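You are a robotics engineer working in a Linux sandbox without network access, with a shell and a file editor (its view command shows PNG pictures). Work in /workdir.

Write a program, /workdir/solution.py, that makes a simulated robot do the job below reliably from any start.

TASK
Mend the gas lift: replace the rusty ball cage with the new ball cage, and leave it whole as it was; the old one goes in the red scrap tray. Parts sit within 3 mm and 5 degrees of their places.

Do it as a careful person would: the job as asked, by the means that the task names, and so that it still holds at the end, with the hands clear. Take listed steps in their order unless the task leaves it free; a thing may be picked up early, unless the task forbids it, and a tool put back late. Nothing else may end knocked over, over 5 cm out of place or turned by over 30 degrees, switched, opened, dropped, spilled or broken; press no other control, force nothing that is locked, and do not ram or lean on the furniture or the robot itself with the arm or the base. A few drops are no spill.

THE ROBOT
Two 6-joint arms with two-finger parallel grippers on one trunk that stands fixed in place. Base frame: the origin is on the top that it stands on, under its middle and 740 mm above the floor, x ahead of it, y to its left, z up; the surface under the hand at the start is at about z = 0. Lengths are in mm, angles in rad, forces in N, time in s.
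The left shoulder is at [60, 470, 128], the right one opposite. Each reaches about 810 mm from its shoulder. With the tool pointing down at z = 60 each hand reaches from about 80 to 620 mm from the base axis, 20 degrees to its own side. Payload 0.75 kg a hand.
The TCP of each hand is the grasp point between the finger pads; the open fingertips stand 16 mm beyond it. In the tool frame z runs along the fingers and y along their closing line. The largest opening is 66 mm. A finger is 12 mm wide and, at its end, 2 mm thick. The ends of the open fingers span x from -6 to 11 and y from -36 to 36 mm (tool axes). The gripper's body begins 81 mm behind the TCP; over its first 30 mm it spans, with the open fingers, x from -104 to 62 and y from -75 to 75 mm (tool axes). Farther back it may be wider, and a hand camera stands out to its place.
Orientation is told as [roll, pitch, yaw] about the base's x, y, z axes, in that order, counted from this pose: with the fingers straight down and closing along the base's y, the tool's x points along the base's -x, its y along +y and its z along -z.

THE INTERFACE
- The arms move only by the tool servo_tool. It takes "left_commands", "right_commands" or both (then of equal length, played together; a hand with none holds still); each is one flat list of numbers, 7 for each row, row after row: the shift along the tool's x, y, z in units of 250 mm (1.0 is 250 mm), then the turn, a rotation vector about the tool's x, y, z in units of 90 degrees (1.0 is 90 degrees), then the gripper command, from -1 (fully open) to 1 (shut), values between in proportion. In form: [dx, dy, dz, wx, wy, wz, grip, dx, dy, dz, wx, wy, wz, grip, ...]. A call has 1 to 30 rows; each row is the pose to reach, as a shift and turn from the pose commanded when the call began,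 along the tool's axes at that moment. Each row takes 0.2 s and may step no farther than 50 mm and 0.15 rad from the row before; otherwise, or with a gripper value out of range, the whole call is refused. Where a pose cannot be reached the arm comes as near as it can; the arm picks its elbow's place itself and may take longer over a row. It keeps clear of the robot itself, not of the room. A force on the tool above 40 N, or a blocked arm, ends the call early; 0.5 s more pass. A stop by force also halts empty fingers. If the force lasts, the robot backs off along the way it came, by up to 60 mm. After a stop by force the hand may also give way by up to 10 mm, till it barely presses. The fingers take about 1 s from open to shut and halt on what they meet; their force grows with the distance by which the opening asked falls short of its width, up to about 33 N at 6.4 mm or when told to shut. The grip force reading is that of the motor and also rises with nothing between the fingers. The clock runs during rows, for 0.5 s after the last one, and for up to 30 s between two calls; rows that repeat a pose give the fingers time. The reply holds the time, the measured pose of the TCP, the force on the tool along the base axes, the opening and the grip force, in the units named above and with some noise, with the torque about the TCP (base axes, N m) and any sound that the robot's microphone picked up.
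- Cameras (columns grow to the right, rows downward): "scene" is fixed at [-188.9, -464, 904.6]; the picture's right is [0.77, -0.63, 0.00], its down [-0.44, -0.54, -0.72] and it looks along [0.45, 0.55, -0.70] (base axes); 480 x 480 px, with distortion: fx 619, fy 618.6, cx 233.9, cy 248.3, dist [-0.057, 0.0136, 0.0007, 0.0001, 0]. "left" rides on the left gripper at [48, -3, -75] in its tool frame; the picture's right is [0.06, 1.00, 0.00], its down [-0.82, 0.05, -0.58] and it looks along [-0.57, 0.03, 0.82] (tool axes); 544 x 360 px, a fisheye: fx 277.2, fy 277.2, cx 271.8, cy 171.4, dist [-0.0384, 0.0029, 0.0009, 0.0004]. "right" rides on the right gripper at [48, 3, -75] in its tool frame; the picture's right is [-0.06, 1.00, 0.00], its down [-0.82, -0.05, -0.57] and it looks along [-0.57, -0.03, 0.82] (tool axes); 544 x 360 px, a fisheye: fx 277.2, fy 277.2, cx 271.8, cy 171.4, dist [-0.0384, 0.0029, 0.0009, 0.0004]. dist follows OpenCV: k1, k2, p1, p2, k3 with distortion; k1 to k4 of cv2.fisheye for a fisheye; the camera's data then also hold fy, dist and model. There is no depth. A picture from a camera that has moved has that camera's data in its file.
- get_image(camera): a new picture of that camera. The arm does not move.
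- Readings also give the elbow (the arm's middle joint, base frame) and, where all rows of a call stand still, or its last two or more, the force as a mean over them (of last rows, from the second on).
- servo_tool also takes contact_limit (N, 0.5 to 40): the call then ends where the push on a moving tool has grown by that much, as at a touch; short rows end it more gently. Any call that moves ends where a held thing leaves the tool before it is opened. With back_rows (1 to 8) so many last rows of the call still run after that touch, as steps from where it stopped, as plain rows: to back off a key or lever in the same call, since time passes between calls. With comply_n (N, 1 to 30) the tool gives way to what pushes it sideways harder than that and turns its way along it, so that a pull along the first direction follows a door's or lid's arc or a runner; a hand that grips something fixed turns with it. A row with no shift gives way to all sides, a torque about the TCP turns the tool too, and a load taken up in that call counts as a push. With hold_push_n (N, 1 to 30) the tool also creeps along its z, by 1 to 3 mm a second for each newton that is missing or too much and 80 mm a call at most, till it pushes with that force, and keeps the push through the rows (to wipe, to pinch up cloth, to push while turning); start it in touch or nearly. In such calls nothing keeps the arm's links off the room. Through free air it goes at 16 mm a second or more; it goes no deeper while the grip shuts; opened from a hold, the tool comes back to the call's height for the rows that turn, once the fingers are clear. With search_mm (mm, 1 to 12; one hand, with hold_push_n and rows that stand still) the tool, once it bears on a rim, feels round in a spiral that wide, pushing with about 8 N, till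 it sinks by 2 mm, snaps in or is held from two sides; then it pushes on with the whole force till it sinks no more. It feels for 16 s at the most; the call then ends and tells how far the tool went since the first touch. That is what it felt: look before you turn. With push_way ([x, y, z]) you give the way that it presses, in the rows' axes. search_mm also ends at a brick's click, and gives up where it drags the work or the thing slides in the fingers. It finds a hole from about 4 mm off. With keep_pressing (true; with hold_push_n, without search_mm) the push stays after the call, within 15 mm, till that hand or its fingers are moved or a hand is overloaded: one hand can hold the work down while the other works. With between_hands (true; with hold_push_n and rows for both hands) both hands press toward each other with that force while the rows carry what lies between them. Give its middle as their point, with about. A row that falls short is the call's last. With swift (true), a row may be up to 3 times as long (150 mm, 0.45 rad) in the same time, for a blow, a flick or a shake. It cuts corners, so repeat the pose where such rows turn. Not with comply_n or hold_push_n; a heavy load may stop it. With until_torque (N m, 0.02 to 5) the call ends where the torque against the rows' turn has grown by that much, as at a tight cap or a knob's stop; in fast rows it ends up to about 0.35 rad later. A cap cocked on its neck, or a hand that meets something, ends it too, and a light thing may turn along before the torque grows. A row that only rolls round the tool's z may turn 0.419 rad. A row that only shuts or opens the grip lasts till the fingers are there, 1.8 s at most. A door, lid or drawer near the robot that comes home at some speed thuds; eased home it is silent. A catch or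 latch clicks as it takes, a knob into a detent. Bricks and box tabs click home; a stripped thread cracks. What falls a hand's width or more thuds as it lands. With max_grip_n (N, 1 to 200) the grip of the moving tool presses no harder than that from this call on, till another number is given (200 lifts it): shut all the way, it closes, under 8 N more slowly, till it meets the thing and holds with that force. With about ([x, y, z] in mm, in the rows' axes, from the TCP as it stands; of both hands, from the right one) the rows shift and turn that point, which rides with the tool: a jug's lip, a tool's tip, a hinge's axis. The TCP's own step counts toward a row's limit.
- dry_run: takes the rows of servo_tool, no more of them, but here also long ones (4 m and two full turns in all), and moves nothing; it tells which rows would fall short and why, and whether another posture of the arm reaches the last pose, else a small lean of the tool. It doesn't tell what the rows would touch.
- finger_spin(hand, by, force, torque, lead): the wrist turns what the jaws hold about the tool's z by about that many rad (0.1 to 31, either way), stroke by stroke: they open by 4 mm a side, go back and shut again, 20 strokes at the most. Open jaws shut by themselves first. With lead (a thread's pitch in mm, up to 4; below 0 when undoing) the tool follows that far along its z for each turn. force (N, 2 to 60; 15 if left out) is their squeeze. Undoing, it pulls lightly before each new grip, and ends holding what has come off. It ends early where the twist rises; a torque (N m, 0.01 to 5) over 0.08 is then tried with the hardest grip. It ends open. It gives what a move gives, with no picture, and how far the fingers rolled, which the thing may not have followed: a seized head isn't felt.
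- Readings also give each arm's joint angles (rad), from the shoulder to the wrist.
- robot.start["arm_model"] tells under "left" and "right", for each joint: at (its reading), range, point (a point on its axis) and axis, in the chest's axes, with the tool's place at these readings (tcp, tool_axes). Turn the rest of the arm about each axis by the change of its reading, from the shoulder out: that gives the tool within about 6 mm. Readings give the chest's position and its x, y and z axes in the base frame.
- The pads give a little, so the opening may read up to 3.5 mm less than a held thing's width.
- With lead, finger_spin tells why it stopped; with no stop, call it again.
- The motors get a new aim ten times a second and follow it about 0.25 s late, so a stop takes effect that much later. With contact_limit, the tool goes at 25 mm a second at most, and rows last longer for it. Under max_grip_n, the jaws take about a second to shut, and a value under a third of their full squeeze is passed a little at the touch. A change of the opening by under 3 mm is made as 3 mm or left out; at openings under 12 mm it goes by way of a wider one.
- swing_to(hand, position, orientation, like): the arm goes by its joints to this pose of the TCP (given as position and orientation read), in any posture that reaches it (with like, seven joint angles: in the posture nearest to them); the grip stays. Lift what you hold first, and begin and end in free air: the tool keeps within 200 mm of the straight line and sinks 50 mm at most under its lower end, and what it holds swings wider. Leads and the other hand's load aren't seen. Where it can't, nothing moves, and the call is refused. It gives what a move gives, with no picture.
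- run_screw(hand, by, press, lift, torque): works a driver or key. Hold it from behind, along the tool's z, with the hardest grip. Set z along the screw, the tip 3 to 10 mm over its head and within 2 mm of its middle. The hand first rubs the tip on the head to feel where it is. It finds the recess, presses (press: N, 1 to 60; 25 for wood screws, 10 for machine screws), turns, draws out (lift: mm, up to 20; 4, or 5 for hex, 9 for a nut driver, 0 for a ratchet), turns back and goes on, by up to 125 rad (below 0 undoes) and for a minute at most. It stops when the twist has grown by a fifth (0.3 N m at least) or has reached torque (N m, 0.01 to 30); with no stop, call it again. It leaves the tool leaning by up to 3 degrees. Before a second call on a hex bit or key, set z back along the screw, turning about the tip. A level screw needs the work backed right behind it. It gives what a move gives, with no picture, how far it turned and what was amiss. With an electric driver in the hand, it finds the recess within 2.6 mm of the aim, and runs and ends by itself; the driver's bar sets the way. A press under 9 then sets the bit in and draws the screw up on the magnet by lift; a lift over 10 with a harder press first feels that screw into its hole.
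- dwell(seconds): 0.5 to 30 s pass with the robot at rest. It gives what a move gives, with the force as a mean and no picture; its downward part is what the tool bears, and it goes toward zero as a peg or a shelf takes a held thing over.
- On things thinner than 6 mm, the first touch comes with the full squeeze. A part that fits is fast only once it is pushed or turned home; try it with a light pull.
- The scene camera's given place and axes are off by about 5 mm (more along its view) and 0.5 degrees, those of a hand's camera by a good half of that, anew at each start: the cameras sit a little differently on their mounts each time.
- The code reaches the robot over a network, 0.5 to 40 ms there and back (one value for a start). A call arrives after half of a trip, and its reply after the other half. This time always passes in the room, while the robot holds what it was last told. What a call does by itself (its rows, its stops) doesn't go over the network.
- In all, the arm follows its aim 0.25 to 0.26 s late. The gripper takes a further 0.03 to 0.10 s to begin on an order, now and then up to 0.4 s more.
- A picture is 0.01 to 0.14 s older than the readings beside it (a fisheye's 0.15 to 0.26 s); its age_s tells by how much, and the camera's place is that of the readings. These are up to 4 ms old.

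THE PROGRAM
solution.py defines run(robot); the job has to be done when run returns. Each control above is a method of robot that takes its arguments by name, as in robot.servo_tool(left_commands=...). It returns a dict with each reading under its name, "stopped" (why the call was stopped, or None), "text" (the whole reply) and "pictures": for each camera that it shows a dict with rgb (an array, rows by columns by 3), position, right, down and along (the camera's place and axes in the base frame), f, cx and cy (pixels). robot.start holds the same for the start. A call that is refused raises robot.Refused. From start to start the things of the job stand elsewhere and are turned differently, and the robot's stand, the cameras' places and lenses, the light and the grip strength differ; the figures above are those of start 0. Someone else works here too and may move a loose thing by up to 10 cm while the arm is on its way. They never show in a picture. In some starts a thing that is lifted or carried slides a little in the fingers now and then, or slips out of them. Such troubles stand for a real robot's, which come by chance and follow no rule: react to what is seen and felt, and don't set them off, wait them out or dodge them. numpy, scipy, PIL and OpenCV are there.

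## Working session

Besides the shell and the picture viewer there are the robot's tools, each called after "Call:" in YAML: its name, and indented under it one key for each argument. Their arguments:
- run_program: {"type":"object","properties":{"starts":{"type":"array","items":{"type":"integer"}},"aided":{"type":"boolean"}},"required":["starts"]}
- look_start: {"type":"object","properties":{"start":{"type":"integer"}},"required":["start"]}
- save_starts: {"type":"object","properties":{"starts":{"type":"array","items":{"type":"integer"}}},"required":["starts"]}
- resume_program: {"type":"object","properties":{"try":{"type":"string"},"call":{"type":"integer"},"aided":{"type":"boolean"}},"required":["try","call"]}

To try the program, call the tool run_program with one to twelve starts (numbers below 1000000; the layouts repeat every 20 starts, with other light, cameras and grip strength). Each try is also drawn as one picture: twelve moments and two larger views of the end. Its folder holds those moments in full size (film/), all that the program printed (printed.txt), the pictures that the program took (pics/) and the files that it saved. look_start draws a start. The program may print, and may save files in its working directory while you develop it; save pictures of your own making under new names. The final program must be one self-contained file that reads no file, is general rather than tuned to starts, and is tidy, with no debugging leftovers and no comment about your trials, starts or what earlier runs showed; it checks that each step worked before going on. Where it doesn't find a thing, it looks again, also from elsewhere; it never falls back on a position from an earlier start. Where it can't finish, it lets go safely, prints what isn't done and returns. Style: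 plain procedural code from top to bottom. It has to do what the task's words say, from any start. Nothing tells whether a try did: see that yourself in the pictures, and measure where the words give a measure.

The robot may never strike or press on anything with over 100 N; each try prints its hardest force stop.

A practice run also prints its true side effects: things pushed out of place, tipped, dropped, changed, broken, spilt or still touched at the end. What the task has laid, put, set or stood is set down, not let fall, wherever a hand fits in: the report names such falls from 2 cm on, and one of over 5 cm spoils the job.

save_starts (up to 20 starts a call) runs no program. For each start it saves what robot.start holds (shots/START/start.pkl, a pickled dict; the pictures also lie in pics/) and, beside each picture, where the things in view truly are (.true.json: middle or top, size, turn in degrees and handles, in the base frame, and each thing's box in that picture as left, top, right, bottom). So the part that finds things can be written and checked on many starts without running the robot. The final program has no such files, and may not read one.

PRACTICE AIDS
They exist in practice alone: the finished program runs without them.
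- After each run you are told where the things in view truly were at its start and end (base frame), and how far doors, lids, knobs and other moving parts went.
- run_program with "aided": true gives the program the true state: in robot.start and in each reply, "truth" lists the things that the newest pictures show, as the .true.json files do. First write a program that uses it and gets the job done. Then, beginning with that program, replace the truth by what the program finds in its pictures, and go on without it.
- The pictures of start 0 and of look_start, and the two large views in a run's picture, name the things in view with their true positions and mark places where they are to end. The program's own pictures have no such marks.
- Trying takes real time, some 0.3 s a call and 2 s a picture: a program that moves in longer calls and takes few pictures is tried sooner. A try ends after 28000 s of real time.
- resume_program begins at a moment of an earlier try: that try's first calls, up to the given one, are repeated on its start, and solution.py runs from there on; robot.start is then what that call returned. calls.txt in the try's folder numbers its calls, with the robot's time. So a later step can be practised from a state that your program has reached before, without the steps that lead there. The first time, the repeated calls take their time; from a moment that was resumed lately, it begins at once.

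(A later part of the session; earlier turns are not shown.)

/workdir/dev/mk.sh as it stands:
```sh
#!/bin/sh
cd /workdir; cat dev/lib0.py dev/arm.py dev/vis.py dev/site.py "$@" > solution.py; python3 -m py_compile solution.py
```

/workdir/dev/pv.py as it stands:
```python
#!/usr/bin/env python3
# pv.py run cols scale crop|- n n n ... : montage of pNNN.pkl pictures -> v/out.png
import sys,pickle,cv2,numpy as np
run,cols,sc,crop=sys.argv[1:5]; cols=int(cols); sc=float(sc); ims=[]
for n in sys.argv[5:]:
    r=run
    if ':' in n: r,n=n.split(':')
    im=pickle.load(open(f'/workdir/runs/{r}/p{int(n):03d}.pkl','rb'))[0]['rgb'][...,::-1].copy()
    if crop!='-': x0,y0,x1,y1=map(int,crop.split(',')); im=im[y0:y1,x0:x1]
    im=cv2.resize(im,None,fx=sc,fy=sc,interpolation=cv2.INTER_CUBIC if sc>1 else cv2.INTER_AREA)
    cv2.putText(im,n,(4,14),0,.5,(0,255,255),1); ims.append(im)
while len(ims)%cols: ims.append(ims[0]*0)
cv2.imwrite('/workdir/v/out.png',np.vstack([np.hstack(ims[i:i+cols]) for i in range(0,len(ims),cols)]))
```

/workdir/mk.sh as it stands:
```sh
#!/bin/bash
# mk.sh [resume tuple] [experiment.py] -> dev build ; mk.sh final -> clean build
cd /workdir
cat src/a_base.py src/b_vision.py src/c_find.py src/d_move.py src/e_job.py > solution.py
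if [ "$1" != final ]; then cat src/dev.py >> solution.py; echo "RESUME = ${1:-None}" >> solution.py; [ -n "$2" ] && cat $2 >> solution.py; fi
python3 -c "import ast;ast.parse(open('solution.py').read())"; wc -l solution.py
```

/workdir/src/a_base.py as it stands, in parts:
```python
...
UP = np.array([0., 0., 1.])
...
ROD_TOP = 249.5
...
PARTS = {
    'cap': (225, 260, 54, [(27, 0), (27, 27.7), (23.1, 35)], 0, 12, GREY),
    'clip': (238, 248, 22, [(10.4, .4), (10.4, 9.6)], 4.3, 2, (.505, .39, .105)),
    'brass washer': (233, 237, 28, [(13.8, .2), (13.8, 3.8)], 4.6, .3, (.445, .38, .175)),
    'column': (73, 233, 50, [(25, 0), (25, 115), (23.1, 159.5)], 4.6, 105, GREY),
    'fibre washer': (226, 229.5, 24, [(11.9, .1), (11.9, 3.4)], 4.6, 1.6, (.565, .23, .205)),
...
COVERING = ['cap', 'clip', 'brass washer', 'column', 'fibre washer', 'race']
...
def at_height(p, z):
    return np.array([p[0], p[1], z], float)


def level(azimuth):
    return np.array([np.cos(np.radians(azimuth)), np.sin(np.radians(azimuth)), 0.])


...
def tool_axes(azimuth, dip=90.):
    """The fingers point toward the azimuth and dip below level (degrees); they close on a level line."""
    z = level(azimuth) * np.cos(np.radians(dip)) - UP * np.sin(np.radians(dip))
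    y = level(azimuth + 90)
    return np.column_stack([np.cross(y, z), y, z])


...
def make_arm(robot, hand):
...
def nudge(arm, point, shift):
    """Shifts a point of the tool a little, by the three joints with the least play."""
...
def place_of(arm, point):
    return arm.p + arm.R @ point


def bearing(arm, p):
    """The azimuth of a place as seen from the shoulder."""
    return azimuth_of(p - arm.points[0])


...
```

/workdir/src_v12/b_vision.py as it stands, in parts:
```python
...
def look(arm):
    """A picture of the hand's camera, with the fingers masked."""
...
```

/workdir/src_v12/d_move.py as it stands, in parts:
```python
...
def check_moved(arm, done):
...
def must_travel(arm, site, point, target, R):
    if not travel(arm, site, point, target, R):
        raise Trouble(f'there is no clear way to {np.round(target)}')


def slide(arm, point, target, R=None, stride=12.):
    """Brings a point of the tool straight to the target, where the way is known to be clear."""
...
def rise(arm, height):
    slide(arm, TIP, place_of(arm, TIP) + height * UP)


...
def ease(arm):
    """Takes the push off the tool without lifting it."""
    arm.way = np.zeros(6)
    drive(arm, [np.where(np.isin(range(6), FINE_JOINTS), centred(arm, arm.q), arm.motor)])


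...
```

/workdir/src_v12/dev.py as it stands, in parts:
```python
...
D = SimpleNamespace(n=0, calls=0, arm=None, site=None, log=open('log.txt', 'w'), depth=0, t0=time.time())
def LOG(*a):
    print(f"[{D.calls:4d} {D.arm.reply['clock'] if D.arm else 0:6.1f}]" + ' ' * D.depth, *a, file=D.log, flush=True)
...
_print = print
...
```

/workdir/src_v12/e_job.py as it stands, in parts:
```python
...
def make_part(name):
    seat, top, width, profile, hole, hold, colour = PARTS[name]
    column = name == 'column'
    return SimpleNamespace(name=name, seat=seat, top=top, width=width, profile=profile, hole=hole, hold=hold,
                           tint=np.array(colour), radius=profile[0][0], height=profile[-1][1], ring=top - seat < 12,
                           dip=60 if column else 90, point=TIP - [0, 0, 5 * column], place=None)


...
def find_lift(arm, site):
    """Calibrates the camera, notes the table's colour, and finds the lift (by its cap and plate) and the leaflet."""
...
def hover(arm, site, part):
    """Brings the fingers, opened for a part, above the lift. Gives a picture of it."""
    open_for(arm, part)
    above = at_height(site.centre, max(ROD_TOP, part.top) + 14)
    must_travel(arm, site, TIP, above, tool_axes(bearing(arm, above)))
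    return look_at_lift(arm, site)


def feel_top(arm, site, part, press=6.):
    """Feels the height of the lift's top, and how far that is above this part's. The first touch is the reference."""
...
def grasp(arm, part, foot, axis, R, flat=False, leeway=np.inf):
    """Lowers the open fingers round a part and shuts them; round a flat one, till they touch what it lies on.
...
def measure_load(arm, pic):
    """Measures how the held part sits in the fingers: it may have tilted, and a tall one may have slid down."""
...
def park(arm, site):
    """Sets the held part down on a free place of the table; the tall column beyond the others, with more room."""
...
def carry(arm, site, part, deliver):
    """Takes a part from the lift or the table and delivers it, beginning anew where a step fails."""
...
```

Call:
run_program:
  starts: [170,161,2,179,173,177]
  aided: true

```text
start 170: the program ran to its end; ended at 173 s after 154 calls; force stops 0; side effects: lift column is still touched; picture: runs/064_start170/film.png
truly, at the start (base frame, mm): new ball cage middle [167.0, 12.0, 22.0], turned -90.0 degrees; outer column middle [287.0, -157.0, 153.0], turned -90.0 degrees; column end cap middle [287.0, -157.0, 243.0], turned -90.0 degrees; red scrap tray top [304.0, 9.0, 4.0], turned -57.0 degrees; arm pad middle [342.0, 378.0, 37.0], turned -90.0 degrees; pad plate middle [420.0, 378.0, 21.0], turned -90.0 degrees; armrest leaflet middle [566.0, 533.0, 133.0], turned -90.0 degrees; armrest column middle [367.0, 764.0, 105.0], turned -90.0 degrees; height trigger middle [227.0, 738.0, 31.0], turned -90.0 degrees; post collar middle [292.0, 778.0, 24.0], turned -90.0 degrees
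truly, at the end (base frame, mm): rubber bumper middle [288.0, -157.0, 206.0], turned -92.0 degrees; bearing race middle [288.0, -157.0, 214.0], turned -92.0 degrees; new ball cage middle [167.0, 12.0, 22.0], turned -90.0 degrees; bearing race middle [288.0, -157.0, 224.0], turned -92.0 degrees; outer column middle [313.0, -310.0, 351.0], turned -89.0 degrees; brass washer middle [274.0, -341.0, 2.0], turned -114.0 degrees; retaining clip middle [301.0, -395.0, 5.0], turned -131.0 degrees; rusty ball cage middle [288.0, -157.0, 219.0], turned -92.0 degrees; red scrap tray top [304.0, 9.0, 4.0], turned -57.0 degrees; arm pad middle [342.0, 378.0, 37.0], turned -90.0 degrees; pad plate middle [420.0, 378.0, 21.0], turned -90.0 degrees; armrest leaflet middle [566.0, 533.0, 133.0], turned -90.0 degrees; armrest column middle [367.0, 764.0, 105.0], turned -90.0 degrees; height trigger middle [227.0, 738.0, 31.0], turned -90.0 degrees; post collar middle [292.0, 778.0, 24.0], turned -90.0 degrees
LIFT [] 15 [-0.1  0.0 -2.5 -3.0]

start 161: the program ran to its end; ended at 170 s after 156 calls; force stops 0; side effects: lift column is still touched; picture: runs/064_start161/film.png
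truly, at the start (base frame, mm): new ball cage middle [238.0, 12.0, 22.0], turned -90.0 degrees; outer column middle [358.0, -157.0, 153.0], turned -90.0 degrees; column end cap middle [358.0, -157.0, 243.0], turned -90.0 degrees; red scrap tray top [366.0, -19.0, 4.0], turned -95.0 degrees; arm pad middle [413.0, 378.0, 37.0], turned -90.0 degrees; pad plate middle [491.0, 378.0, 21.0], turned -90.0 degrees; height trigger middle [298.0, 738.0, 31.0], turned -90.0 degrees; armrest column middle [438.0, 764.0, 105.0], turned -90.0 degrees; armrest leaflet middle [637.0, 533.0, 133.0], turned -90.0 degrees; post collar middle [363.0, 778.0, 24.0], turned -90.0 degrees
truly, at the end (base frame, mm): rubber bumper middle [358.0, -157.0, 206.0], turned -90.0 degrees; bearing race middle [358.0, -157.0, 214.0], turned -90.0 degrees; new ball cage middle [238.0, 12.0, 22.0], turned -90.0 degrees; bearing race middle [358.0, -157.0, 224.0], turned -90.0 degrees; outer column middle [362.0, -315.0, 351.0], turned -89.0 degrees; brass washer middle [275.0, -333.0, 2.0], turned -108.0 degrees; retaining clip middle [300.0, -390.0, 5.0], turned -118.0 degrees; column end cap middle [310.0, -468.0, 18.0], turned -135.0 degrees; rusty ball cage middle [358.0, -157.0, 219.0], turned -90.0 degrees; red scrap tray top [366.0, -19.0, 4.0], turned -95.0 degrees; arm pad middle [413.0, 378.0, 37.0], turned -90.0 degrees; pad plate middle [491.0, 378.0, 21.0], turned -90.0 degrees; height trigger middle [298.0, 738.0, 31.0], turned -90.0 degrees; armrest column middle [438.0, 764.0, 105.0], turned -90.0 degrees; armrest leaflet middle [637.0, 533.0, 133.0], turned -90.0 degrees; post collar middle [363.0, 778.0, 24.0], turned -90.0 degrees
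LIFT [] 16 [-0.1 -0.0 -3.1 -3.1]

start 2: the program ran to its end; ended at 172 s after 156 calls; force stops 0; side effects: lift column is still touched; picture: runs/064_start2/film.png
truly, at the start (base frame, mm): new ball cage middle [167.0, 83.0, 22.0], turned -90.0 degrees; outer column middle [287.0, -87.0, 153.0], turned -90.0 degrees; column end cap middle [287.0, -86.0, 243.0], turned -90.0 degrees; red scrap tray top [287.0, 102.0, 4.0], turned -59.0 degrees; arm pad middle [342.0, 449.0, 37.0], turned -90.0 degrees; pad plate middle [420.0, 449.0, 21.0], turned -90.0 degrees; armrest leaflet middle [566.0, 604.0, 133.0], turned -90.0 degrees; armrest column middle [367.0, 835.0, 105.0], turned -90.0 degrees
truly, at the end (base frame, mm): rubber bumper middle [288.0, -87.0, 206.0], turned -92.0 degrees; bearing race middle [288.0, -87.0, 214.0], turned -92.0 degrees; new ball cage middle [167.0, 83.0, 22.0], turned -90.0 degrees; bearing race middle [287.0, -87.0, 224.0], turned -92.0 degrees; outer column middle [325.0, -234.0, 345.0], turned -89.0 degrees; brass washer middle [267.0, -336.0, 2.0], turned -118.0 degrees; column end cap middle [303.0, -468.0, 18.0], turned -138.0 degrees; rusty ball cage middle [287.0, -87.0, 219.0], turned -92.0 degrees; red scrap tray top [287.0, 102.0, 4.0], turned -59.0 degrees; arm pad middle [342.0, 449.0, 37.0], turned -90.0 degrees; pad plate middle [420.0, 449.0, 21.0], turned -90.0 degrees; armrest leaflet middle [566.0, 604.0, 133.0], turned -90.0 degrees; armrest column middle [367.0, 835.0, 105.0], turned -90.0 degrees
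LIFT [] 17 [-0.0  0.0 -1.8 -2.7]

start 179: the program ran to its end; ended at 169 s after 154 calls; force stops 0; side effects: lift column is still touched; picture: runs/064_start179/film.png
truly, at the start (base frame, mm): new ball cage middle [167.0, 83.0, 22.0], turned -90.0 degrees; outer column middle [287.0, -87.0, 153.0], turned -90.0 degrees; column end cap middle [287.0, -86.0, 243.0], turned -90.0 degrees; red scrap tray top [295.0, 57.0, 4.0], turned -67.0 degrees; arm pad middle [342.0, 449.0, 37.0], turned -90.0 degrees; pad plate middle [420.0, 449.0, 21.0], turned -90.0 degrees; armrest leaflet middle [566.0, 604.0, 133.0], turned -90.0 degrees; armrest column middle [367.0, 835.0, 105.0], turned -90.0 degrees
truly, at the end (base frame, mm): rubber bumper middle [288.0, -86.0, 206.0], turned -90.0 degrees; bearing race middle [288.0, -86.0, 214.0], turned -90.0 degrees; new ball cage middle [167.0, 83.0, 22.0], turned -90.0 degrees; bearing race middle [287.0, -87.0, 224.0], turned -91.0 degrees; outer column middle [326.0, -241.0, 350.0], turned -85.0 degrees; brass washer middle [271.0, -342.0, 2.0], turned -127.0 degrees; retaining clip middle [295.0, -400.0, 5.0], turned -138.0 degrees; column end cap middle [302.0, -479.0, 18.0], turned -149.0 degrees; rusty ball cage middle [287.0, -86.0, 219.0], turned -90.0 degrees; red scrap tray top [295.0, 57.0, 4.0], turned -67.0 degrees; arm pad middle [342.0, 449.0, 37.0], turned -90.0 degrees; pad plate middle [420.0, 449.0, 21.0], turned -90.0 degrees; armrest leaflet middle [566.0, 604.0, 133.0], turned -90.0 degrees; armrest column middle [367.0, 835.0, 105.0], turned -90.0 degrees
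LIFT [] 16 [-0.1 -0.1 -1.8 -3.1]

start 173: the program ran to its end; ended at 173 s after 162 calls; force stops 0; side effects: lift column is still touched; picture: runs/064_start173/film.png
truly, at the start (base frame, mm): new ball cage middle [167.0, 12.0, 22.0], turned -90.0 degrees; outer column middle [287.0, -157.0, 153.0], turned -90.0 degrees; column end cap middle [287.0, -157.0, 243.0], turned -90.0 degrees; red scrap tray top [302.0, 75.0, 4.0], turned -108.0 degrees; arm pad middle [342.0, 378.0, 37.0], turned -90.0 degrees; pad plate middle [420.0, 378.0, 21.0], turned -90.0 degrees; armrest leaflet middle [566.0, 533.0, 133.0], turned -90.0 degrees; armrest column middle [367.0, 764.0, 105.0], turned -90.0 degrees; height trigger middle [227.0, 738.0, 31.0], turned -90.0 degrees; post collar middle [292.0, 778.0, 24.0], turned -90.0 degrees
truly, at the end (base frame, mm): rubber bumper middle [287.0, -157.0, 206.0], turned -93.0 degrees; bearing race middle [287.0, -157.0, 214.0], turned -93.0 degrees; new ball cage middle [167.0, 12.0, 22.0], turned -90.0 degrees; bearing race middle [287.0, -157.0, 224.0], turned -93.0 degrees; outer column middle [311.0, -310.0, 352.0], turned -89.0 degrees; brass washer middle [267.0, -341.0, 2.0], turned -112.0 degrees; retaining clip middle [292.0, -396.0, 5.0], turned -130.0 degrees; column end cap middle [302.0, -473.0, 18.0], turned -143.0 degrees; rusty ball cage middle [287.0, -157.0, 219.0], turned -93.0 degrees; red scrap tray top [302.0, 75.0, 4.0], turned -108.0 degrees; arm pad middle [342.0, 378.0, 37.0], turned -90.0 degrees; pad plate middle [420.0, 378.0, 21.0], turned -90.0 degrees; armrest leaflet middle [566.0, 533.0, 133.0], turned -90.0 degrees; armrest column middle [367.0, 764.0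, 105.0], turned -90.0 degrees; height trigger middle [227.0, 738.0, 31.0], turned -90.0 degrees; post collar middle [292.0, 778.0, 24.0], turned -90.0 degrees
LIFT [] 16 [-0.1 -0.1 -3.0 -4.2]

start 177: the program ran to its end; ended at 180 s after 166 calls; force stops 0; side effects: lift column is still touched; picture: runs/064_start177/film.png
truly, at the start (base frame, mm): new ball cage middle [167.0, 83.0, 22.0], turned -90.0 degrees; outer column middle [287.0, -87.0, 153.0], turned -90.0 degrees; column end cap middle [287.0, -86.0, 243.0], turned -90.0 degrees; red scrap tray top [288.0, 117.0, 4.0], turned -85.0 degrees; arm pad middle [342.0, 449.0, 37.0], turned -90.0 degrees; pad plate middle [420.0, 449.0, 21.0], turned -90.0 degrees; armrest leaflet middle [566.0, 604.0, 133.0], turned -90.0 degrees; armrest column middle [367.0, 835.0, 105.0], turned -90.0 degrees
truly, at the end (base frame, mm): rubber bumper middle [287.0, -86.0, 206.0], turned -88.0 degrees; bearing race middle [287.0, -86.0, 214.0], turned -88.0 degrees; new ball cage middle [167.0, 83.0, 22.0], turned -90.0 degrees; bearing race middle [287.0, -86.0, 224.0], turned -91.0 degrees; outer column middle [323.0, -232.0, 352.0], turned -89.0 degrees; brass washer middle [270.0, -327.0, 2.0], turned -127.0 degrees; retaining clip middle [298.0, -382.0, 5.0], turned -136.0 degrees; rusty ball cage middle [287.0, -86.0, 219.0], turned -88.0 degrees; red scrap tray top [288.0, 117.0, 4.0], turned -85.0 degrees; arm pad middle [342.0, 449.0, 37.0], turned -90.0 degrees; pad plate middle [420.0, 449.0, 21.0], turned -90.0 degrees; armrest leaflet middle [566.0, 604.0, 133.0], turned -90.0 degrees; armrest column middle [367.0, 835.0, 105.0], turned -90.0 degrees
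LIFT [] 16 [-0.1 -0.1 -2.5 -3.4]
```

```bash
cd /workdir; for s in 170 161 173; do grep -A6 "MISSES" runs/064_start$s/log.txt | cut -c1-170; done; for s in 161 2 179 173 174; do echo $s; grep -A1 "MISSES" runs/062_start$s/log.txt | head -2| cut -c1-170; done
```

```text
[ 150  168.0] MISSES [[ -0.3   2.2  -1.3  -1.0   1.1  -0.8   0.5  -1.1  -0.2   1.2  -0.5  -0.0  -0.2  -0.4   0.4  -0.6]
 [ -1.3   1.2  -0.1   0.1   0.6  -0.3  -1.1   0.9  -0.6  -0.5   1.3  -1.4   1.2   0.6  -0.9   0.9]
 [200.7 206.3 208.4 213.2 216.8 218.8 225.6 226.5 230.9 235.0 236.2 240.0 244.5 246.6 251.9 254.2]
 [ -0.5  -2.3  -1.6  -3.5  -2.8  -2.3  -3.9  -2.2  -3.0  -3.6  -1.6  -2.8  -2.2  -3.0  -3.3  -1.5]
 [ -1.7  -2.0  -3.3  -3.9  -2.7  -2.3  -3.8  -3.8  -2.7  -2.7  -2.0  -3.1  -4.4  -2.4  -3.7  -3.6]
 [ -6.7  -7.5  -8.1  -9.5  -9.0  -8.5  -9.2  -8.3  -8.2  -8.9  -7.5  -8.8  -8.8 -10.1  -9.9  -8.2]]
[ 151  170.3] slide [ 283.5 -154.3  263.5] miss [-1.0 -0.4 -0.1] F [ -2.0  -2.5 -11.4]
[ 152  165.1] MISSES [[ -0.7   0.4  -0.9   0.3   1.0  -1.3   0.6   0.2  -0.5   1.0  -0.9  -0.6  -0.2  -0.4   0.7  -0.7  -0.5]
 [ -1.9   0.6   2.1  -1.7   0.9   0.4  -1.5   0.8  -1.2   0.3   0.6  -0.3   1.3  -0.5  -1.0   0.7   0.1]
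 [200.1 202.9 205.9 209.5 214.2 217.1 220.1 224.1 227.4 231.3 235.1 237.7 242.6 246.2 250.4 252.2 254.4]
 [  0.5  -3.6  -2.5  -2.6  -2.1  -2.3  -2.9  -2.9  -3.6  -3.9  -3.4  -2.8  -4.8  -3.8  -4.3  -4.0  -3.3]
 [ -1.1  -2.7  -3.6  -2.8  -2.6  -3.8  -2.7  -3.4  -2.5  -3.5  -4.4  -2.4  -4.6  -3.0  -3.2  -3.6  -2.4]
 [ -5.4  -7.9  -8.8  -8.3  -6.8  -9.5  -9.3  -9.5 -10.0  -8.3 -10.1 -10.1  -8.5 -10.4  -9.8  -9.5  -9.8]]
[ 153  167.5] slide [ 357.5 -162.5  263.5] miss [-2.1 -1.3  1.4] F [ -3.9  -5.8 -12.3]
[ 158  167.5] MISSES [[ -0.9   2.3  -1.7  -0.3   1.1  -1.6   1.1   0.1  -1.3   0.9  -1.0   1.1  -0.1  -1.4   1.3  -0.3  -0.7]
 [ -1.6   0.4   1.4  -0.9   0.2   0.5  -1.2   1.2  -1.2   0.1   0.8  -1.3   1.5  -0.8  -0.3   1.7  -1.6]
 [200.2 206.2 207.2 211.3 214.6 218.2 221.4 226.0 230.4 234.9 236.9 241.2 244.2 247.9 251.4 252.9 258.7]
 [ -1.8  -2.9  -1.8  -2.5  -2.7  -2.6  -3.3  -2.1  -3.8  -4.7  -3.0  -4.1  -3.4  -3.3  -3.2  -1.6  -3.9]
 [ -1.9  -5.8  -2.9  -3.7  -4.8  -4.7  -3.4  -3.7  -3.8  -4.3  -4.3  -3.5  -5.9  -5.0  -4.5  -5.3  -4.0]
 [ -7.1  -8.0 -10.0  -9.4  -9.6 -10.4  -9.9 -10.0  -9.9  -8.5 -10.0 -10.0  -8.6  -9.8  -9.4 -10.6 -10.6]]
[ 159  169.9] slide [ 291.6 -156.3  263.5] miss [-0.1  0.6 -2.7] F [-0.3 -1.4 -8.6]
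161
[ 155  166.0] MISSES [[ 0.9  1.2 -0.1 -1.0  0.3  0.3 -0.2  0.5  0.3 -0.6  0.5  0.1  0.0  0.6 -0.1  0.2]
 [-0.3 -0.0  0.9 -0.7 -0.3  0.7 -0.2 -0.1  0.9  0.3 -1.0  0.1  0.1  0.5 -0.2  0.2]]
2
[ 149  163.4] MISSES [[ 0.4 -0.0 -0.1  0.9  0.1 -0.5  0.2  0.1 -0.7 -0.2 -0.3  0.5  0.4  0.1 -0.3 -0.2]
 [ 0.1  0.7  0.2  0.5 -0.2 -0.2  0.3 -0.3  0.9  0.6  0.0 -0.2 -0.3  0.3  0.4  0.3]]
179
[ 181  189.4] MISSES [[ 0.3  0.6  0.1 -0.7  0.5  1.3  0.7  0.2 -0.9  0.5  0.8 -0.5 -0.0  0.6 -0.7]
 [ 0.9  0.8 -0.4  0.4  0.9  0.2 -1.1 -1.8 -0.7  1.2  0.6  0.2  0.3 -0.4  0.3]]
173
[ 154  164.6] MISSES [[-0.4  1.2  0.2  0.0  0.4  0.3 -0.8  0.4  0.6 -0.3  0.1  1.2 -0.1 -1.0  0.6  0.0]
 [ 1.3  0.2 -0.1 -0.3  0.3  0.6 -0.1 -0.7 -0.0 -0.4  0.9  0.1 -0.3  0.3 -0.1 -0.1]]
174
[ 154  168.6] MISSES [[ 1.1  1.0  0.0 -0.3  0.9 -0.4  0.0 -0.0 -0.3  0.3  0.3  0.0  0.0 -0.2 -0.1]
 [ 2.2  0.6 -0.3  0.3 -0.4  0.4 -1.1 -0.4  0.8 -0.6 -0.0  0.2  0.2 -0.2  0.0]]
```

```bash
cd /workdir
cat > dev/x10.py <<'E'
def lift_column(arm, site, part, R, aside, step):
    if np.any(aside):
        for _ in range(2): nudge(arm, part.point, aside)
    slide(arm, part.foot, at_height(place_of(arm, part.foot), 116), R)
    ease(arm)
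    axis = place_of(arm, part.foot + 33 * part.axis)
    slide(arm, part.foot + 60 * part.axis, at_height(axis, 200), R)
    misses = []
    while place_of(arm, part.foot)[2] < 198:
        point = part.foot + min(224 - place_of(arm, part.foot)[2], 58) * part.axis
        miss = axis + aside - place_of(arm, point)
        misses.append(np.r_[(place_of(arm, point) - axis)[:2], place_of(arm, part.foot)[2]])
        check_moved(arm, nudge(arm, point, at_height(.7 * miss, step)))
    misses = np.array(misses)
    LOG('MISSES', misses.T)
    slide(arm, part.foot, at_height(place_of(arm, part.foot), ROD_TOP + 14), R)
    late = misses[misses[:, 2] > 158, :2]
    return late.mean(0), np.linalg.norm(late, axis=1).max().round(1)
VARIANTS = [(0, 0, 2.5), (2, 0, 3.5), (0, 2, 3.5), (0, 0, 2.5), (-2, 0, 3.5), (0, -2, 3.5), (0, 0, 2.5)]
def fresh(robot):
    arm = make_arm(robot, 'right')
    parts = {name: make_part(name) for name in PARTS}
    site = SimpleNamespace(parts=parts, stack=[parts[name] for name in ['rusty cage'] + COVERING[::-1]], centre=None, offset=arm.offset, touch=None)
    find_lift(arm, site)
    for name in COVERING[:3]: carry(arm, site, parts[name], park)
    part, fibre = parts['column'], parts['fibre washer']
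    for k, (out, side, step) in enumerate(VARIANTS):
        hover(arm, site, part)
        height, excess = feel_top(arm, site, part)
        foot = at_height(site.centre, height - part.top + part.seat); az = bearing(arm, foot)
        R = tool_axes(az, part.dip)
        rise(arm, 30)
        slide(arm, part.point, at_height(foot, ROD_TOP + 20), R)
        grasp(arm, part, foot, UP, R)
        res = lift_column(arm, site, part, R, out * level(az) + side * level(az + 90), step)
        site.stack.remove(part)
        measure_load(arm, look(arm))
        above = at_height(site.centre, ROD_TOP + 22)
        must_travel(arm, site, part.foot, above - 110 * (level(az) + level(az + 90)), R)
        look(arm)
        there = [t['centre'][2] for t in D.truth if t['name'] == 'fibre washer']
        _print('LIFT', out, side, there, *res); LOG('LIFT', out, side, there)
        if k == len(VARIANTS) - 1: break
        if there != [228]:
            park(arm, site)
            carry(arm, site, fibre, park)
            carry(arm, site, fibre, put_on)
        carry(arm, site, part, put_on)
def print(*a, **k):
    _print(*a, **k) if 'file' in k else LOG('PRINT', *a)
E
./mk.sh None dev/x10.py
```

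```text
1498 solution.py
```

Call:
run_program:
  starts: [170,161,2,179,173,177]
  aided: true

```text
start 170: the program crashed; ended at 810 s after 824 calls; force stops 0; side effects: none; picture: runs/065_start170/film.png
truly, at the start (base frame, mm): new ball cage middle [167.0, 12.0, 22.0], turned -90.0 degrees; outer column middle [287.0, -157.0, 153.0], turned -90.0 degrees; column end cap middle [287.0, -157.0, 243.0], turned -90.0 degrees; red scrap tray top [304.0, 9.0, 4.0], turned -57.0 degrees; arm pad middle [342.0, 378.0, 37.0], turned -90.0 degrees; pad plate middle [420.0, 378.0, 21.0], turned -90.0 degrees; armrest leaflet middle [566.0, 533.0, 133.0], turned -90.0 degrees; armrest column middle [367.0, 764.0, 105.0], turned -90.0 degrees; height trigger middle [227.0, 738.0, 31.0], turned -90.0 degrees; post collar middle [292.0, 778.0, 24.0], turned -90.0 degrees
truly, at the end (base frame, mm): new ball cage middle [167.0, 12.0, 22.0], turned -90.0 degrees; fibre washer middle [473.0, -405.0, 2.0], turned 127.0 degrees; outer column middle [287.0, -157.0, 150.0], turned -80.0 degrees; brass washer middle [273.0, -341.0, 2.0], turned -115.0 degrees; retaining clip middle [300.0, -395.0, 5.0], turned -133.0 degrees; column end cap middle [309.0, -472.0, 18.0], turned -144.0 degrees; red scrap tray top [304.0, 9.0, 4.0], turned -57.0 degrees; arm pad middle [342.0, 378.0, 37.0], turned -90.0 degrees; pad plate middle [420.0, 378.0, 21.0], turned -90.0 degrees; armrest leaflet middle [566.0, 533.0, 133.0], turned -90.0 degrees; armrest column middle [367.0, 764.0, 105.0], turned -90.0 degrees; height trigger middle [227.0, 738.0, 31.0], turned -90.0 degrees; gas lift leaflet middle [537.0, 8.0, 133.0], turned -88.0 degrees; post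 collar middle [292.0, 778.0, 24.0], turned -90.0 degrees; scrap tray middle [304.0, 9.0, 14.0], turned -57.0 degrees
LIFT 0 0 [228.0] [-0.1 -0.1] 1.7
LIFT 2 0 [228.0] [1.1 1.5] 2.7
LIFT 0 2 [228.0] [-1.4  0.9] 3.7
LIFT 0 0 [228.0] [-0.2 -0.1] 1.2
Traceback (most recent call last):
  File "solution.py", line 1433, in run
    if not RESUME and 'fresh' in globals(): return fresh(robot)
                                                   ~~~~~^^^^^^^
  File "solution.py", line 1496, in fresh
    carry(arm, site, part, put_on)
    ~~~~~^^^^^^^^^^^^^^^^^^^^^^^^^
  File "solution.py", line 1387, in g
    r = f(*a, **k)
  File "solution.py", line 1313, in carry
    (take_off if part in site.stack else pick_up)(arm, site, part)
    ~~~~~~~~~~~~~~~~~~~~~~~~~~~~~~~~~~~~~~~~~~~~~^^^^^^^^^^^^^^^^^
  File "solution.py", line 1165, in pick_up
    foot, axis, R = find_part(arm, site, part)
                    ~~~~~~~~~^^^^^^^^^^^^^^^^^
  File "solution.py", line 1025, in find_part
    raise Trouble(f'the {part.name} was not found within reach')
<run_path>.Trouble: the column was not found within reach

start 161: the program ran to its end; ended at 1082 s after 1089 calls; force stops 0; side effects: lift column is still touched; picture: runs/065_start161/film.png
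truly, at the start (base frame, mm): new ball cage middle [238.0, 12.0, 22.0], turned -90.0 degrees; outer column middle [358.0, -157.0, 153.0], turned -90.0 degrees; column end cap middle [358.0, -157.0, 243.0], turned -90.0 degrees; red scrap tray top [366.0, -19.0, 4.0], turned -95.0 degrees; arm pad middle [413.0, 378.0, 37.0], turned -90.0 degrees; pad plate middle [491.0, 378.0, 21.0], turned -90.0 degrees; height trigger middle [298.0, 738.0, 31.0], turned -90.0 degrees; armrest column middle [438.0, 764.0, 105.0], turned -90.0 degrees; armrest leaflet middle [637.0, 533.0, 133.0], turned -90.0 degrees; post collar middle [363.0, 778.0, 24.0], turned -90.0 degrees
truly, at the end (base frame, mm): rubber bumper middle [358.0, -158.0, 206.0], turned -91.0 degrees; bearing race middle [358.0, -157.0, 214.0], turned -76.0 degrees; new ball cage middle [238.0, 12.0, 22.0], turned -90.0 degrees; bearing race middle [358.0, -157.0, 224.0], turned -78.0 degrees; outer column middle [361.0, -313.0, 350.0], turned -89.0 degrees; brass washer middle [274.0, -334.0, 2.0], turned -104.0 degrees; retaining clip middle [299.0, -390.0, 5.0], turned -118.0 degrees; column end cap middle [310.0, -469.0, 18.0], turned -135.0 degrees; rusty ball cage middle [358.0, -157.0, 219.0], turned -76.0 degrees; red scrap tray top [366.0, -19.0, 4.0], turned -95.0 degrees; arm pad middle [413.0, 378.0, 37.0], turned -90.0 degrees; pad plate middle [491.0, 378.0, 21.0], turned -90.0 degrees; height trigger middle [298.0, 738.0, 31.0], turned -90.0 degrees; armrest column middle [438.0, 764.0, 105.0], turned -90.0 degrees; armrest leaflet middle [637.0, 533.0, 133.0], turned -90.0 degrees; post collar middle [363.0, 778.0, 24.0], turned -90.0 degrees
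LIFT 0 0 [] [-0.0  0.0] 1.0
LIFT 2 0 [228.0] [1.2 1.4] 2.0
LIFT 0 2 [228.0] [-1.5  1.3] 2.4
LIFT 0 0 [228.0] [-0.1  0.1] 1.2
LIFT -2 0 [228.0] [-1.3 -1.4] 3.1
LIFT 0 -2 [228.0] [ 1.2 -1.0] 3.3
LIFT 0 0 [] [-0.2 -0.1] 1.0

start 2: the program ran to its end; ended at 1094 s after 1108 calls; force stops 0; side effects: lift column is still touched; picture: runs/065_start2/film.png
truly, at the start (base frame, mm): new ball cage middle [167.0, 83.0, 22.0], turned -90.0 degrees; outer column middle [287.0, -87.0, 153.0], turned -90.0 degrees; column end cap middle [287.0, -86.0, 243.0], turned -90.0 degrees; red scrap tray top [287.0, 102.0, 4.0], turned -59.0 degrees; arm pad middle [342.0, 449.0, 37.0], turned -90.0 degrees; pad plate middle [420.0, 449.0, 21.0], turned -90.0 degrees; armrest leaflet middle [566.0, 604.0, 133.0], turned -90.0 degrees; armrest column middle [367.0, 835.0, 105.0], turned -90.0 degrees
truly, at the end (base frame, mm): rubber bumper middle [288.0, -86.0, 206.0], turned -98.0 degrees; bearing race middle [288.0, -86.0, 214.0], turned -98.0 degrees; new ball cage middle [167.0, 83.0, 22.0], turned -90.0 degrees; bearing race middle [288.0, -86.0, 224.0], turned -122.0 degrees; fibre washer middle [288.0, -86.0, 228.0], turned -77.0 degrees; outer column middle [324.0, -235.0, 344.0], turned -77.0 degrees; brass washer middle [266.0, -336.0, 2.0], turned -117.0 degrees; column end cap middle [300.0, -467.0, 18.0], turned -148.0 degrees; rusty ball cage middle [287.0, -86.0, 219.0], turned -101.0 degrees; red scrap tray top [287.0, 102.0, 4.0], turned -59.0 degrees; arm pad middle [342.0, 449.0, 37.0], turned -90.0 degrees; pad plate middle [420.0, 449.0, 21.0], turned -90.0 degrees; armrest leaflet middle [566.0, 604.0, 133.0], turned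 -90.0 degrees; armrest column middle [367.0, 835.0, 105.0], turned -90.0 degrees
LIFT 0 0 [] [-0.2 -0.0] 1.5
LIFT 2 0 [228.0] [1.0 1.6] 2.6
LIFT 0 2 [228.0] [-1.9  0.8] 3.2
LIFT 0 0 [228.0] [ 0.0 -0.0] 1.1
LIFT -2 0 [228.0] [-1.1 -1.8] 2.8
LIFT 0 -2 [228.0] [ 1.1 -0.9] 1.9
LIFT 0 0 [228.0] [-0.1 -0.1] 0.7

start 179: the program crashed; ended at 1884 s after 1603 calls; force stops 0; side effects: none; picture: runs/065_start179/film.png
truly, at the start (base frame, mm): new ball cage middle [167.0, 83.0, 22.0], turned -90.0 degrees; outer column middle [287.0, -87.0, 153.0], turned -90.0 degrees; column end cap middle [287.0, -86.0, 243.0], turned -90.0 degrees; red scrap tray top [295.0, 57.0, 4.0], turned -67.0 degrees; arm pad middle [342.0, 449.0, 37.0], turned -90.0 degrees; pad plate middle [420.0, 449.0, 21.0], turned -90.0 degrees; armrest leaflet middle [566.0, 604.0, 133.0], turned -90.0 degrees; armrest column middle [367.0, 835.0, 105.0], turned -90.0 degrees
truly, at the end (base frame, mm): bearing race middle [235.0, -291.0, 2.0], turned -117.0 degrees; new ball cage middle [167.0, 83.0, 22.0], turned -90.0 degrees; bearing race middle [216.0, -228.0, 2.0], turned 105.0 degrees; outer column middle [429.0, -281.0, 80.0], turned -106.0 degrees; brass washer middle [269.0, -345.0, 2.0], turned -127.0 degrees; retaining clip middle [295.0, -401.0, 5.0], turned -138.0 degrees; red scrap tray top [295.0, 57.0, 4.0], turned -67.0 degrees; scrap tray middle [295.0, 57.0, 14.0], turned -67.0 degrees; gas lift leaflet middle [549.0, 108.0, 133.0], turned -91.0 degrees; arm pad middle [342.0, 449.0, 37.0], turned -90.0 degrees; pad plate middle [420.0, 449.0, 21.0], turned -90.0 degrees; armrest leaflet middle [566.0, 604.0, 133.0], turned -90.0 degrees;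 armrest column middle [367.0, 835.0, 105.0], turned -90.0 degrees
LIFT 0 0 [] [-0.1 -0.1] 1.4
LIFT 2 0 [228.0] [0.9 1.8] 2.8
LIFT 0 2 [228.0] [-2.0  0.8] 3.0
LIFT 0 0 [228.0] [-0.1 -0.0] 1.6
LIFT -2 0 [2.0] [-1.2 -1.7] 2.5
Traceback (most recent call last):
  File "solution.py", line 1433, in run
    if not RESUME and 'fresh' in globals(): return fresh(robot)
                                                   ~~~~~^^^^^^^
  File "solution.py", line 1495, in fresh
    carry(arm, site, fibre, put_on)
    ~~~~~^^^^^^^^^^^^^^^^^^^^^^^^^^
  File "solution.py", line 1387, in g
    r = f(*a, **k)
  File "solution.py", line 1313, in carry
    (take_off if part in site.stack else pick_up)(arm, site, part)
    ~~~~~~~~~~~~~~~~~~~~~~~~~~~~~~~~~~~~~~~~~~~~~^^^^^^^^^^^^^^^^^
  File "solution.py", line 1165, in pick_up
    foot, axis, R = find_part(arm, site, part)
                    ~~~~~~~~~^^^^^^^^^^^^^^^^^
  File "solution.py", line 1004, in find_part
    make_room(arm, site, part)
    ~~~~~~~~~^^^^^^^^^^^^^^^^^
  File "solution.py", line 995, in make_room
    carry(arm, site, other, park)
    ~~~~~^^^^^^^^^^^^^^^^^^^^^^^^
  File "solution.py", line 1387, in g
    r = f(*a, **k)
  File "solution.py", line 1313, in carry
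    (take_off if part in site.stack else pick_up)(arm, site, part)
    ~~~~~~~~~~~~~~~~~~~~~~~~~~~~~~~~~~~~~~~~~~~~~^^^^^^^^^^^^^^^^^
  File "solution.py", line 1165, in pick_up
    foot, axis, R = find_part(arm, site, part)
                    ~~~~~~~~~^^^^^^^^^^^^^^^^^
  File "solution.py", line 1025, in find_part
    raise Trouble(f'the {part.name} was not found within reach')
<run_path>.Trouble: the column was not found within reach

start 173: the program ran to its end; ended at 1111 s after 1097 calls; force stops 0; side effects: lift column is still touched; picture: runs/065_start173/film.png
truly, at the start (base frame, mm): new ball cage middle [167.0, 12.0, 22.0], turned -90.0 degrees; outer column middle [287.0, -157.0, 153.0], turned -90.0 degrees; column end cap middle [287.0, -157.0, 243.0], turned -90.0 degrees; red scrap tray top [302.0, 75.0, 4.0], turned -108.0 degrees; arm pad middle [342.0, 378.0, 37.0], turned -90.0 degrees; pad plate middle [420.0, 378.0, 21.0], turned -90.0 degrees; armrest leaflet middle [566.0, 533.0, 133.0], turned -90.0 degrees; armrest column middle [367.0, 764.0, 105.0], turned -90.0 degrees; height trigger middle [227.0, 738.0, 31.0], turned -90.0 degrees; post collar middle [292.0, 778.0, 24.0], turned -90.0 degrees
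truly, at the end (base frame, mm): rubber bumper middle [287.0, -157.0, 206.0], turned -86.0 degrees; bearing race middle [287.0, -157.0, 214.0], turned -79.0 degrees; new ball cage middle [167.0, 12.0, 22.0], turned -90.0 degrees; bearing race middle [287.0, -157.0, 224.0], turned -97.0 degrees; fibre washer middle [287.0, -157.0, 228.0], turned -160.0 degrees; outer column middle [307.0, -312.0, 352.0], turned -82.0 degrees; brass washer middle [266.0, -341.0, 2.0], turned -112.0 degrees; retaining clip middle [293.0, -395.0, 5.0], turned -133.0 degrees; column end cap middle [303.0, -473.0, 18.0], turned -143.0 degrees; rusty ball cage middle [287.0, -157.0, 219.0], turned -76.0 degrees; red scrap tray top [302.0, 75.0, 4.0], turned -108.0 degrees; arm pad middle [342.0, 378.0, 37.0], turned -90.0 degrees; pad plate middle [420.0, 378.0, 21.0], turned -90.0 degrees; armrest leaflet middle [566.0, 533.0, 133.0], turned -90.0 degrees; armrest column middle [367.0, 764.0, 105.0], turned -90.0 degrees; height trigger middle [227.0, 738.0, 31.0], turned -90.0 degrees
LIFT 0 0 [] [-0.0 -0.0] 1.2
LIFT 2 0 [228.0] [1.2 1.6] 3.0
LIFT 0 2 [228.0] [-1.8  1.0] 2.7
LIFT 0 0 [228.0] [-0.2 -0.0] 1.3
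LIFT -2 0 [228.0] [-1.3 -1.7] 2.9
LIFT 0 -2 [228.0] [ 1.5 -1.2] 2.6
LIFT 0 0 [228.0] [-0.2 -0.1] 1.5

start 177: the program crashed; ended at 1919 s after 1533 calls; force stops 0; side effects: none; picture: runs/065_start177/film.png
truly, at the start (base frame, mm): new ball cage middle [167.0, 83.0, 22.0], turned -90.0 degrees; outer column middle [287.0, -87.0, 153.0], turned -90.0 degrees; column end cap middle [287.0, -86.0, 243.0], turned -90.0 degrees; red scrap tray top [288.0, 117.0, 4.0], turned -85.0 degrees; arm pad middle [342.0, 449.0, 37.0], turned -90.0 degrees; pad plate middle [420.0, 449.0, 21.0], turned -90.0 degrees; armrest leaflet middle [566.0, 604.0, 133.0], turned -90.0 degrees; armrest column middle [367.0, 835.0, 105.0], turned -90.0 degrees
truly, at the end (base frame, mm): rubber bumper middle [287.0, -86.0, 206.0], turned -101.0 degrees; bearing race middle [84.0, 9.0, 2.0], turned -63.0 degrees; new ball cage middle [167.0, 83.0, 22.0], turned -90.0 degrees; bearing race middle [54.0, -23.0, 2.0], turned -100.0 degrees; fibre washer middle [287.0, -87.0, 214.0], turned -11.0 degrees; outer column middle [474.0, -384.0, 80.0], turned -125.0 degrees; brass washer middle [269.0, -327.0, 2.0], turned -120.0 degrees; retaining clip middle [298.0, -382.0, 5.0], turned -135.0 degrees; column end cap middle [309.0, -460.0, 18.0], turned -148.0 degrees; rusty ball cage middle [96.0, -52.0, 3.0], turned 163.0 degrees; red scrap tray top [288.0, 118.0, 4.0], turned -85.0 degrees; arm pad middle [342.0, 449.0, 37.0], turned -90.0 degrees; pad plate middle [420.0, 449.0, 21.0], turned -90.0 degrees; armrest leaflet middle [566.0, 604.0, 133.0], turned -90.0 degrees; armrest column middle [367.0, 835.0, 105.0], turned -90.0 degrees
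LIFT 0 0 [] [-0.2 -0.0] 0.8
LIFT 2 0 [228.0] [1.1 1.6] 2.3
LIFT 0 2 [2.0] [-1.9  1.1] 2.7
Traceback (most recent call last):
  File "solution.py", line 1433, in run
    if not RESUME and 'fresh' in globals(): return fresh(robot)
                                                   ~~~~~^^^^^^^
  File "solution.py", line 1495, in fresh
    carry(arm, site, fibre, put_on)
    ~~~~~^^^^^^^^^^^^^^^^^^^^^^^^^^
  File "solution.py", line 1387, in g
    r = f(*a, **k)
  File "solution.py", line 1317, in carry
    raise Trouble(f'the {part.name} could not be moved')
<run_path>.Trouble: the fibre washer could not be moved
```

```bash
cd /workdir
cat > dev/x11.py <<'E'
def fresh(robot):
    arm = make_arm(robot, 'right')
    parts = {name: make_part(name) for name in PARTS}
    site = SimpleNamespace(parts=parts, stack=[parts[name] for name in ['rusty cage'] + COVERING[::-1]], centre=None, offset=arm.offset, touch=None)
    find_lift(arm, site)
    for name in COVERING[:3]: carry(arm, site, parts[name], park)
    part = parts['column']; part.hold = 146
    hover(arm, site, part)
    height, excess = feel_top(arm, site, part)
    foot = at_height(site.centre, height - part.top + part.seat); az = bearing(arm, foot)
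    R = tool_axes(az, 68)
    rise(arm, 30)
    slide(arm, part.point, at_height(foot, ROD_TOP + 20), R)
    grasp(arm, part, foot, UP, R)
    base = place_of(arm, part.foot); out = []
    for H in (12, 30, 50, 70, 90, 105, 120, 135, 150, 190):
        slide(arm, part.foot, base + H * UP, R)
        look(arm); out.append((H, D.n, [(t['centre'][2], t['tilt']) for t in D.truth if t['name'] == 'fibre washer']))
    above = at_height(site.centre, ROD_TOP + 22)
    site.stack.remove(part)
    must_travel(arm, site, part.foot, above - 110 * (level(az) + level(az + 90)), tool_axes(az, 60))
    look(arm)
    print(out, [t['centre'][2] for t in D.truth if t['name'] == 'fibre washer'])
E
./mk.sh None dev/x11.py
```

```text
1471 solution.py
```

Call:
run_program:
  starts: [2,173,177]
  aided: true

```text
start 2: the program crashed; ended at 160 s after 147 calls; force stops 0; side effects: lift column is still touched; picture: runs/066_start2/film.png
truly, at the start (base frame, mm): new ball cage middle [167.0, 83.0, 22.0], turned -90.0 degrees; outer column middle [287.0, -87.0, 153.0], turned -90.0 degrees; column end cap middle [287.0, -86.0, 243.0], turned -90.0 degrees; red scrap tray top [287.0, 102.0, 4.0], turned -59.0 degrees; arm pad middle [342.0, 449.0, 37.0], turned -90.0 degrees; pad plate middle [420.0, 449.0, 21.0], turned -90.0 degrees; armrest leaflet middle [566.0, 604.0, 133.0], turned -90.0 degrees; armrest column middle [367.0, 835.0, 105.0], turned -90.0 degrees
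truly, at the end (base frame, mm): new ball cage middle [167.0, 83.0, 22.0], turned -90.0 degrees; outer column middle [289.0, -84.0, 302.0], turned -90.0 degrees; brass washer middle [267.0, -336.0, 2.0], turned -128.0 degrees; column end cap middle [302.0, -468.0, 18.0], turned -145.0 degrees; red scrap tray top [287.0, 102.0, 4.0], turned -59.0 degrees; arm pad middle [342.0, 449.0, 37.0], turned -90.0 degrees; pad plate middle [420.0, 449.0, 21.0], turned -90.0 degrees; armrest leaflet middle [566.0, 604.0, 133.0], turned -90.0 degrees; gas lift leaflet middle [520.0, 73.0, 133.0], turned -93.0 degrees; scrap tray middle [287.0, 102.0, 14.0], turned -59.0 degrees; armrest column middle [367.0, 835.0, 105.0], turned -90.0 degrees
Traceback (most recent call last):
  File "solution.py", line 1433, in run
    if not RESUME and 'fresh' in globals(): return fresh(robot)
                                                   ~~~~~^^^^^^^
  File "solution.py", line 1465, in fresh
    slide(arm, part.foot, base + H * UP, R)
    ~~~~~^^^^^^^^^^^^^^^^^^^^^^^^^^^^^^^^^^
  File "solution.py", line 1387, in g
    r = f(*a, **k)
  File "solution.py", line 731, in slide
    raise Trouble(f'{np.round(target)} is out of reach')
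<run_path>.Trouble: [294.0 -87.0 262.0] is out of reach

start 173: the program ran to its end; ended at 169 s after 160 calls; force stops 0; side effects: lift column is still touched; picture: runs/066_start173/film.png
truly, at the start (base frame, mm): new ball cage middle [167.0, 12.0, 22.0], turned -90.0 degrees; outer column middle [287.0, -157.0, 153.0], turned -90.0 degrees; column end cap middle [287.0, -157.0, 243.0], turned -90.0 degrees; red scrap tray top [302.0, 75.0, 4.0], turned -108.0 degrees; arm pad middle [342.0, 378.0, 37.0], turned -90.0 degrees; pad plate middle [420.0, 378.0, 21.0], turned -90.0 degrees; armrest leaflet middle [566.0, 533.0, 133.0], turned -90.0 degrees; armrest column middle [367.0, 764.0, 105.0], turned -90.0 degrees; height trigger middle [227.0, 738.0, 31.0], turned -90.0 degrees; post collar middle [292.0, 778.0, 24.0], turned -90.0 degrees
truly, at the end (base frame, mm): rubber bumper middle [288.0, -157.0, 206.0], turned -88.0 degrees; bearing race middle [288.0, -157.0, 214.0], turned -88.0 degrees; new ball cage middle [167.0, 12.0, 22.0], turned -90.0 degrees; bearing race middle [288.0, -157.0, 224.0], turned -88.0 degrees; outer column middle [302.0, -320.0, 350.0], turned -84.0 degrees; brass washer middle [266.0, -340.0, 2.0], turned -111.0 degrees; retaining clip middle [291.0, -395.0, 5.0], turned -134.0 degrees; column end cap middle [302.0, -472.0, 18.0], turned -143.0 degrees; rusty ball cage middle [288.0, -157.0, 219.0], turned -88.0 degrees; red scrap tray top [302.0, 75.0, 4.0], turned -108.0 degrees; arm pad middle [342.0, 378.0, 37.0], turned -90.0 degrees; pad plate middle [420.0, 378.0, 21.0], turned -90.0 degrees; armrest leaflet middle [566.0, 533.0, 133.0], turned -90.0 degrees; armrest column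 middle [367.0, 764.0, 105.0], turned -90.0 degrees; height trigger middle [227.0, 738.0, 31.0], turned -90.0 degrees; post collar middle [292.0, 778.0, 24.0], turned -90.0 degrees
[(12, 12, []), (30, 13, [(255.0, 0)]), (50, 14, [(275.0, 1)]), (70, 15, [(295.0, 0)]), (90, 16, [(317.0, 1)]), (105, 17, [(333.0, 1)]), (120, 18, [(346.0, 1)]), (135, 19, [(363.0, 1)]), (150, 20, [(376.0, 0)]), (190, 21, [(419.0, 0)])] []

start 177: the program ran to its end; ended at 172 s after 156 calls; force stops 0; side effects: lift column is still touched; picture: runs/066_start177/film.png
truly, at the start (base frame, mm): new ball cage middle [167.0, 83.0, 22.0], turned -90.0 degrees; outer column middle [287.0, -87.0, 153.0], turned -90.0 degrees; column end cap middle [287.0, -86.0, 243.0], turned -90.0 degrees; red scrap tray top [288.0, 117.0, 4.0], turned -85.0 degrees; arm pad middle [342.0, 449.0, 37.0], turned -90.0 degrees; pad plate middle [420.0, 449.0, 21.0], turned -90.0 degrees; armrest leaflet middle [566.0, 604.0, 133.0], turned -90.0 degrees; armrest column middle [367.0, 835.0, 105.0], turned -90.0 degrees
truly, at the end (base frame, mm): rubber bumper middle [287.0, -86.0, 206.0], turned -89.0 degrees; bearing race middle [287.0, -86.0, 214.0], turned -89.0 degrees; new ball cage middle [167.0, 83.0, 22.0], turned -90.0 degrees; bearing race middle [287.0, -86.0, 224.0], turned -89.0 degrees; fibre washer middle [312.0, -251.0, 426.0], turned -89.0 degrees; outer column middle [318.0, -242.0, 353.0], turned -89.0 degrees; brass washer middle [269.0, -323.0, 2.0], turned -117.0 degrees; retaining clip middle [297.0, -387.0, 5.0], turned -137.0 degrees; rusty ball cage middle [287.0, -86.0, 219.0], turned -89.0 degrees; red scrap tray top [288.0, 117.0, 4.0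], turned -85.0 degrees; arm pad middle [342.0, 449.0, 37.0], turned -90.0 degrees; pad plate middle [420.0, 449.0, 21.0], turned -90.0 degrees; armrest leaflet middle [566.0, 604.0, 133.0], turned -90.0 degrees; armrest column middle [367.0, 835.0, 105.0], turned -90.0 degrees
[(12, 13, []), (30, 14, [(255.0, 1)]), (50, 15, [(273.0, 1)]), (70, 16, [(296.0, 1)]), (90, 17, [(317.0, 1)]), (105, 18, [(331.0, 1)]), (120, 19, [(346.0, 1)]), (135, 20, [(362.0, 1)]), (150, 21, [(377.0, 1)]), (190, 22, [(420.0, 2)])] [426.0]
```

```bash
cd /workdir
python3 dev/pv.py 066_start173 3 1.8 150,150,400,360 12 13 14 066_start177:13 066_start177:14 066_start177:22
```

```text
(no output)
```

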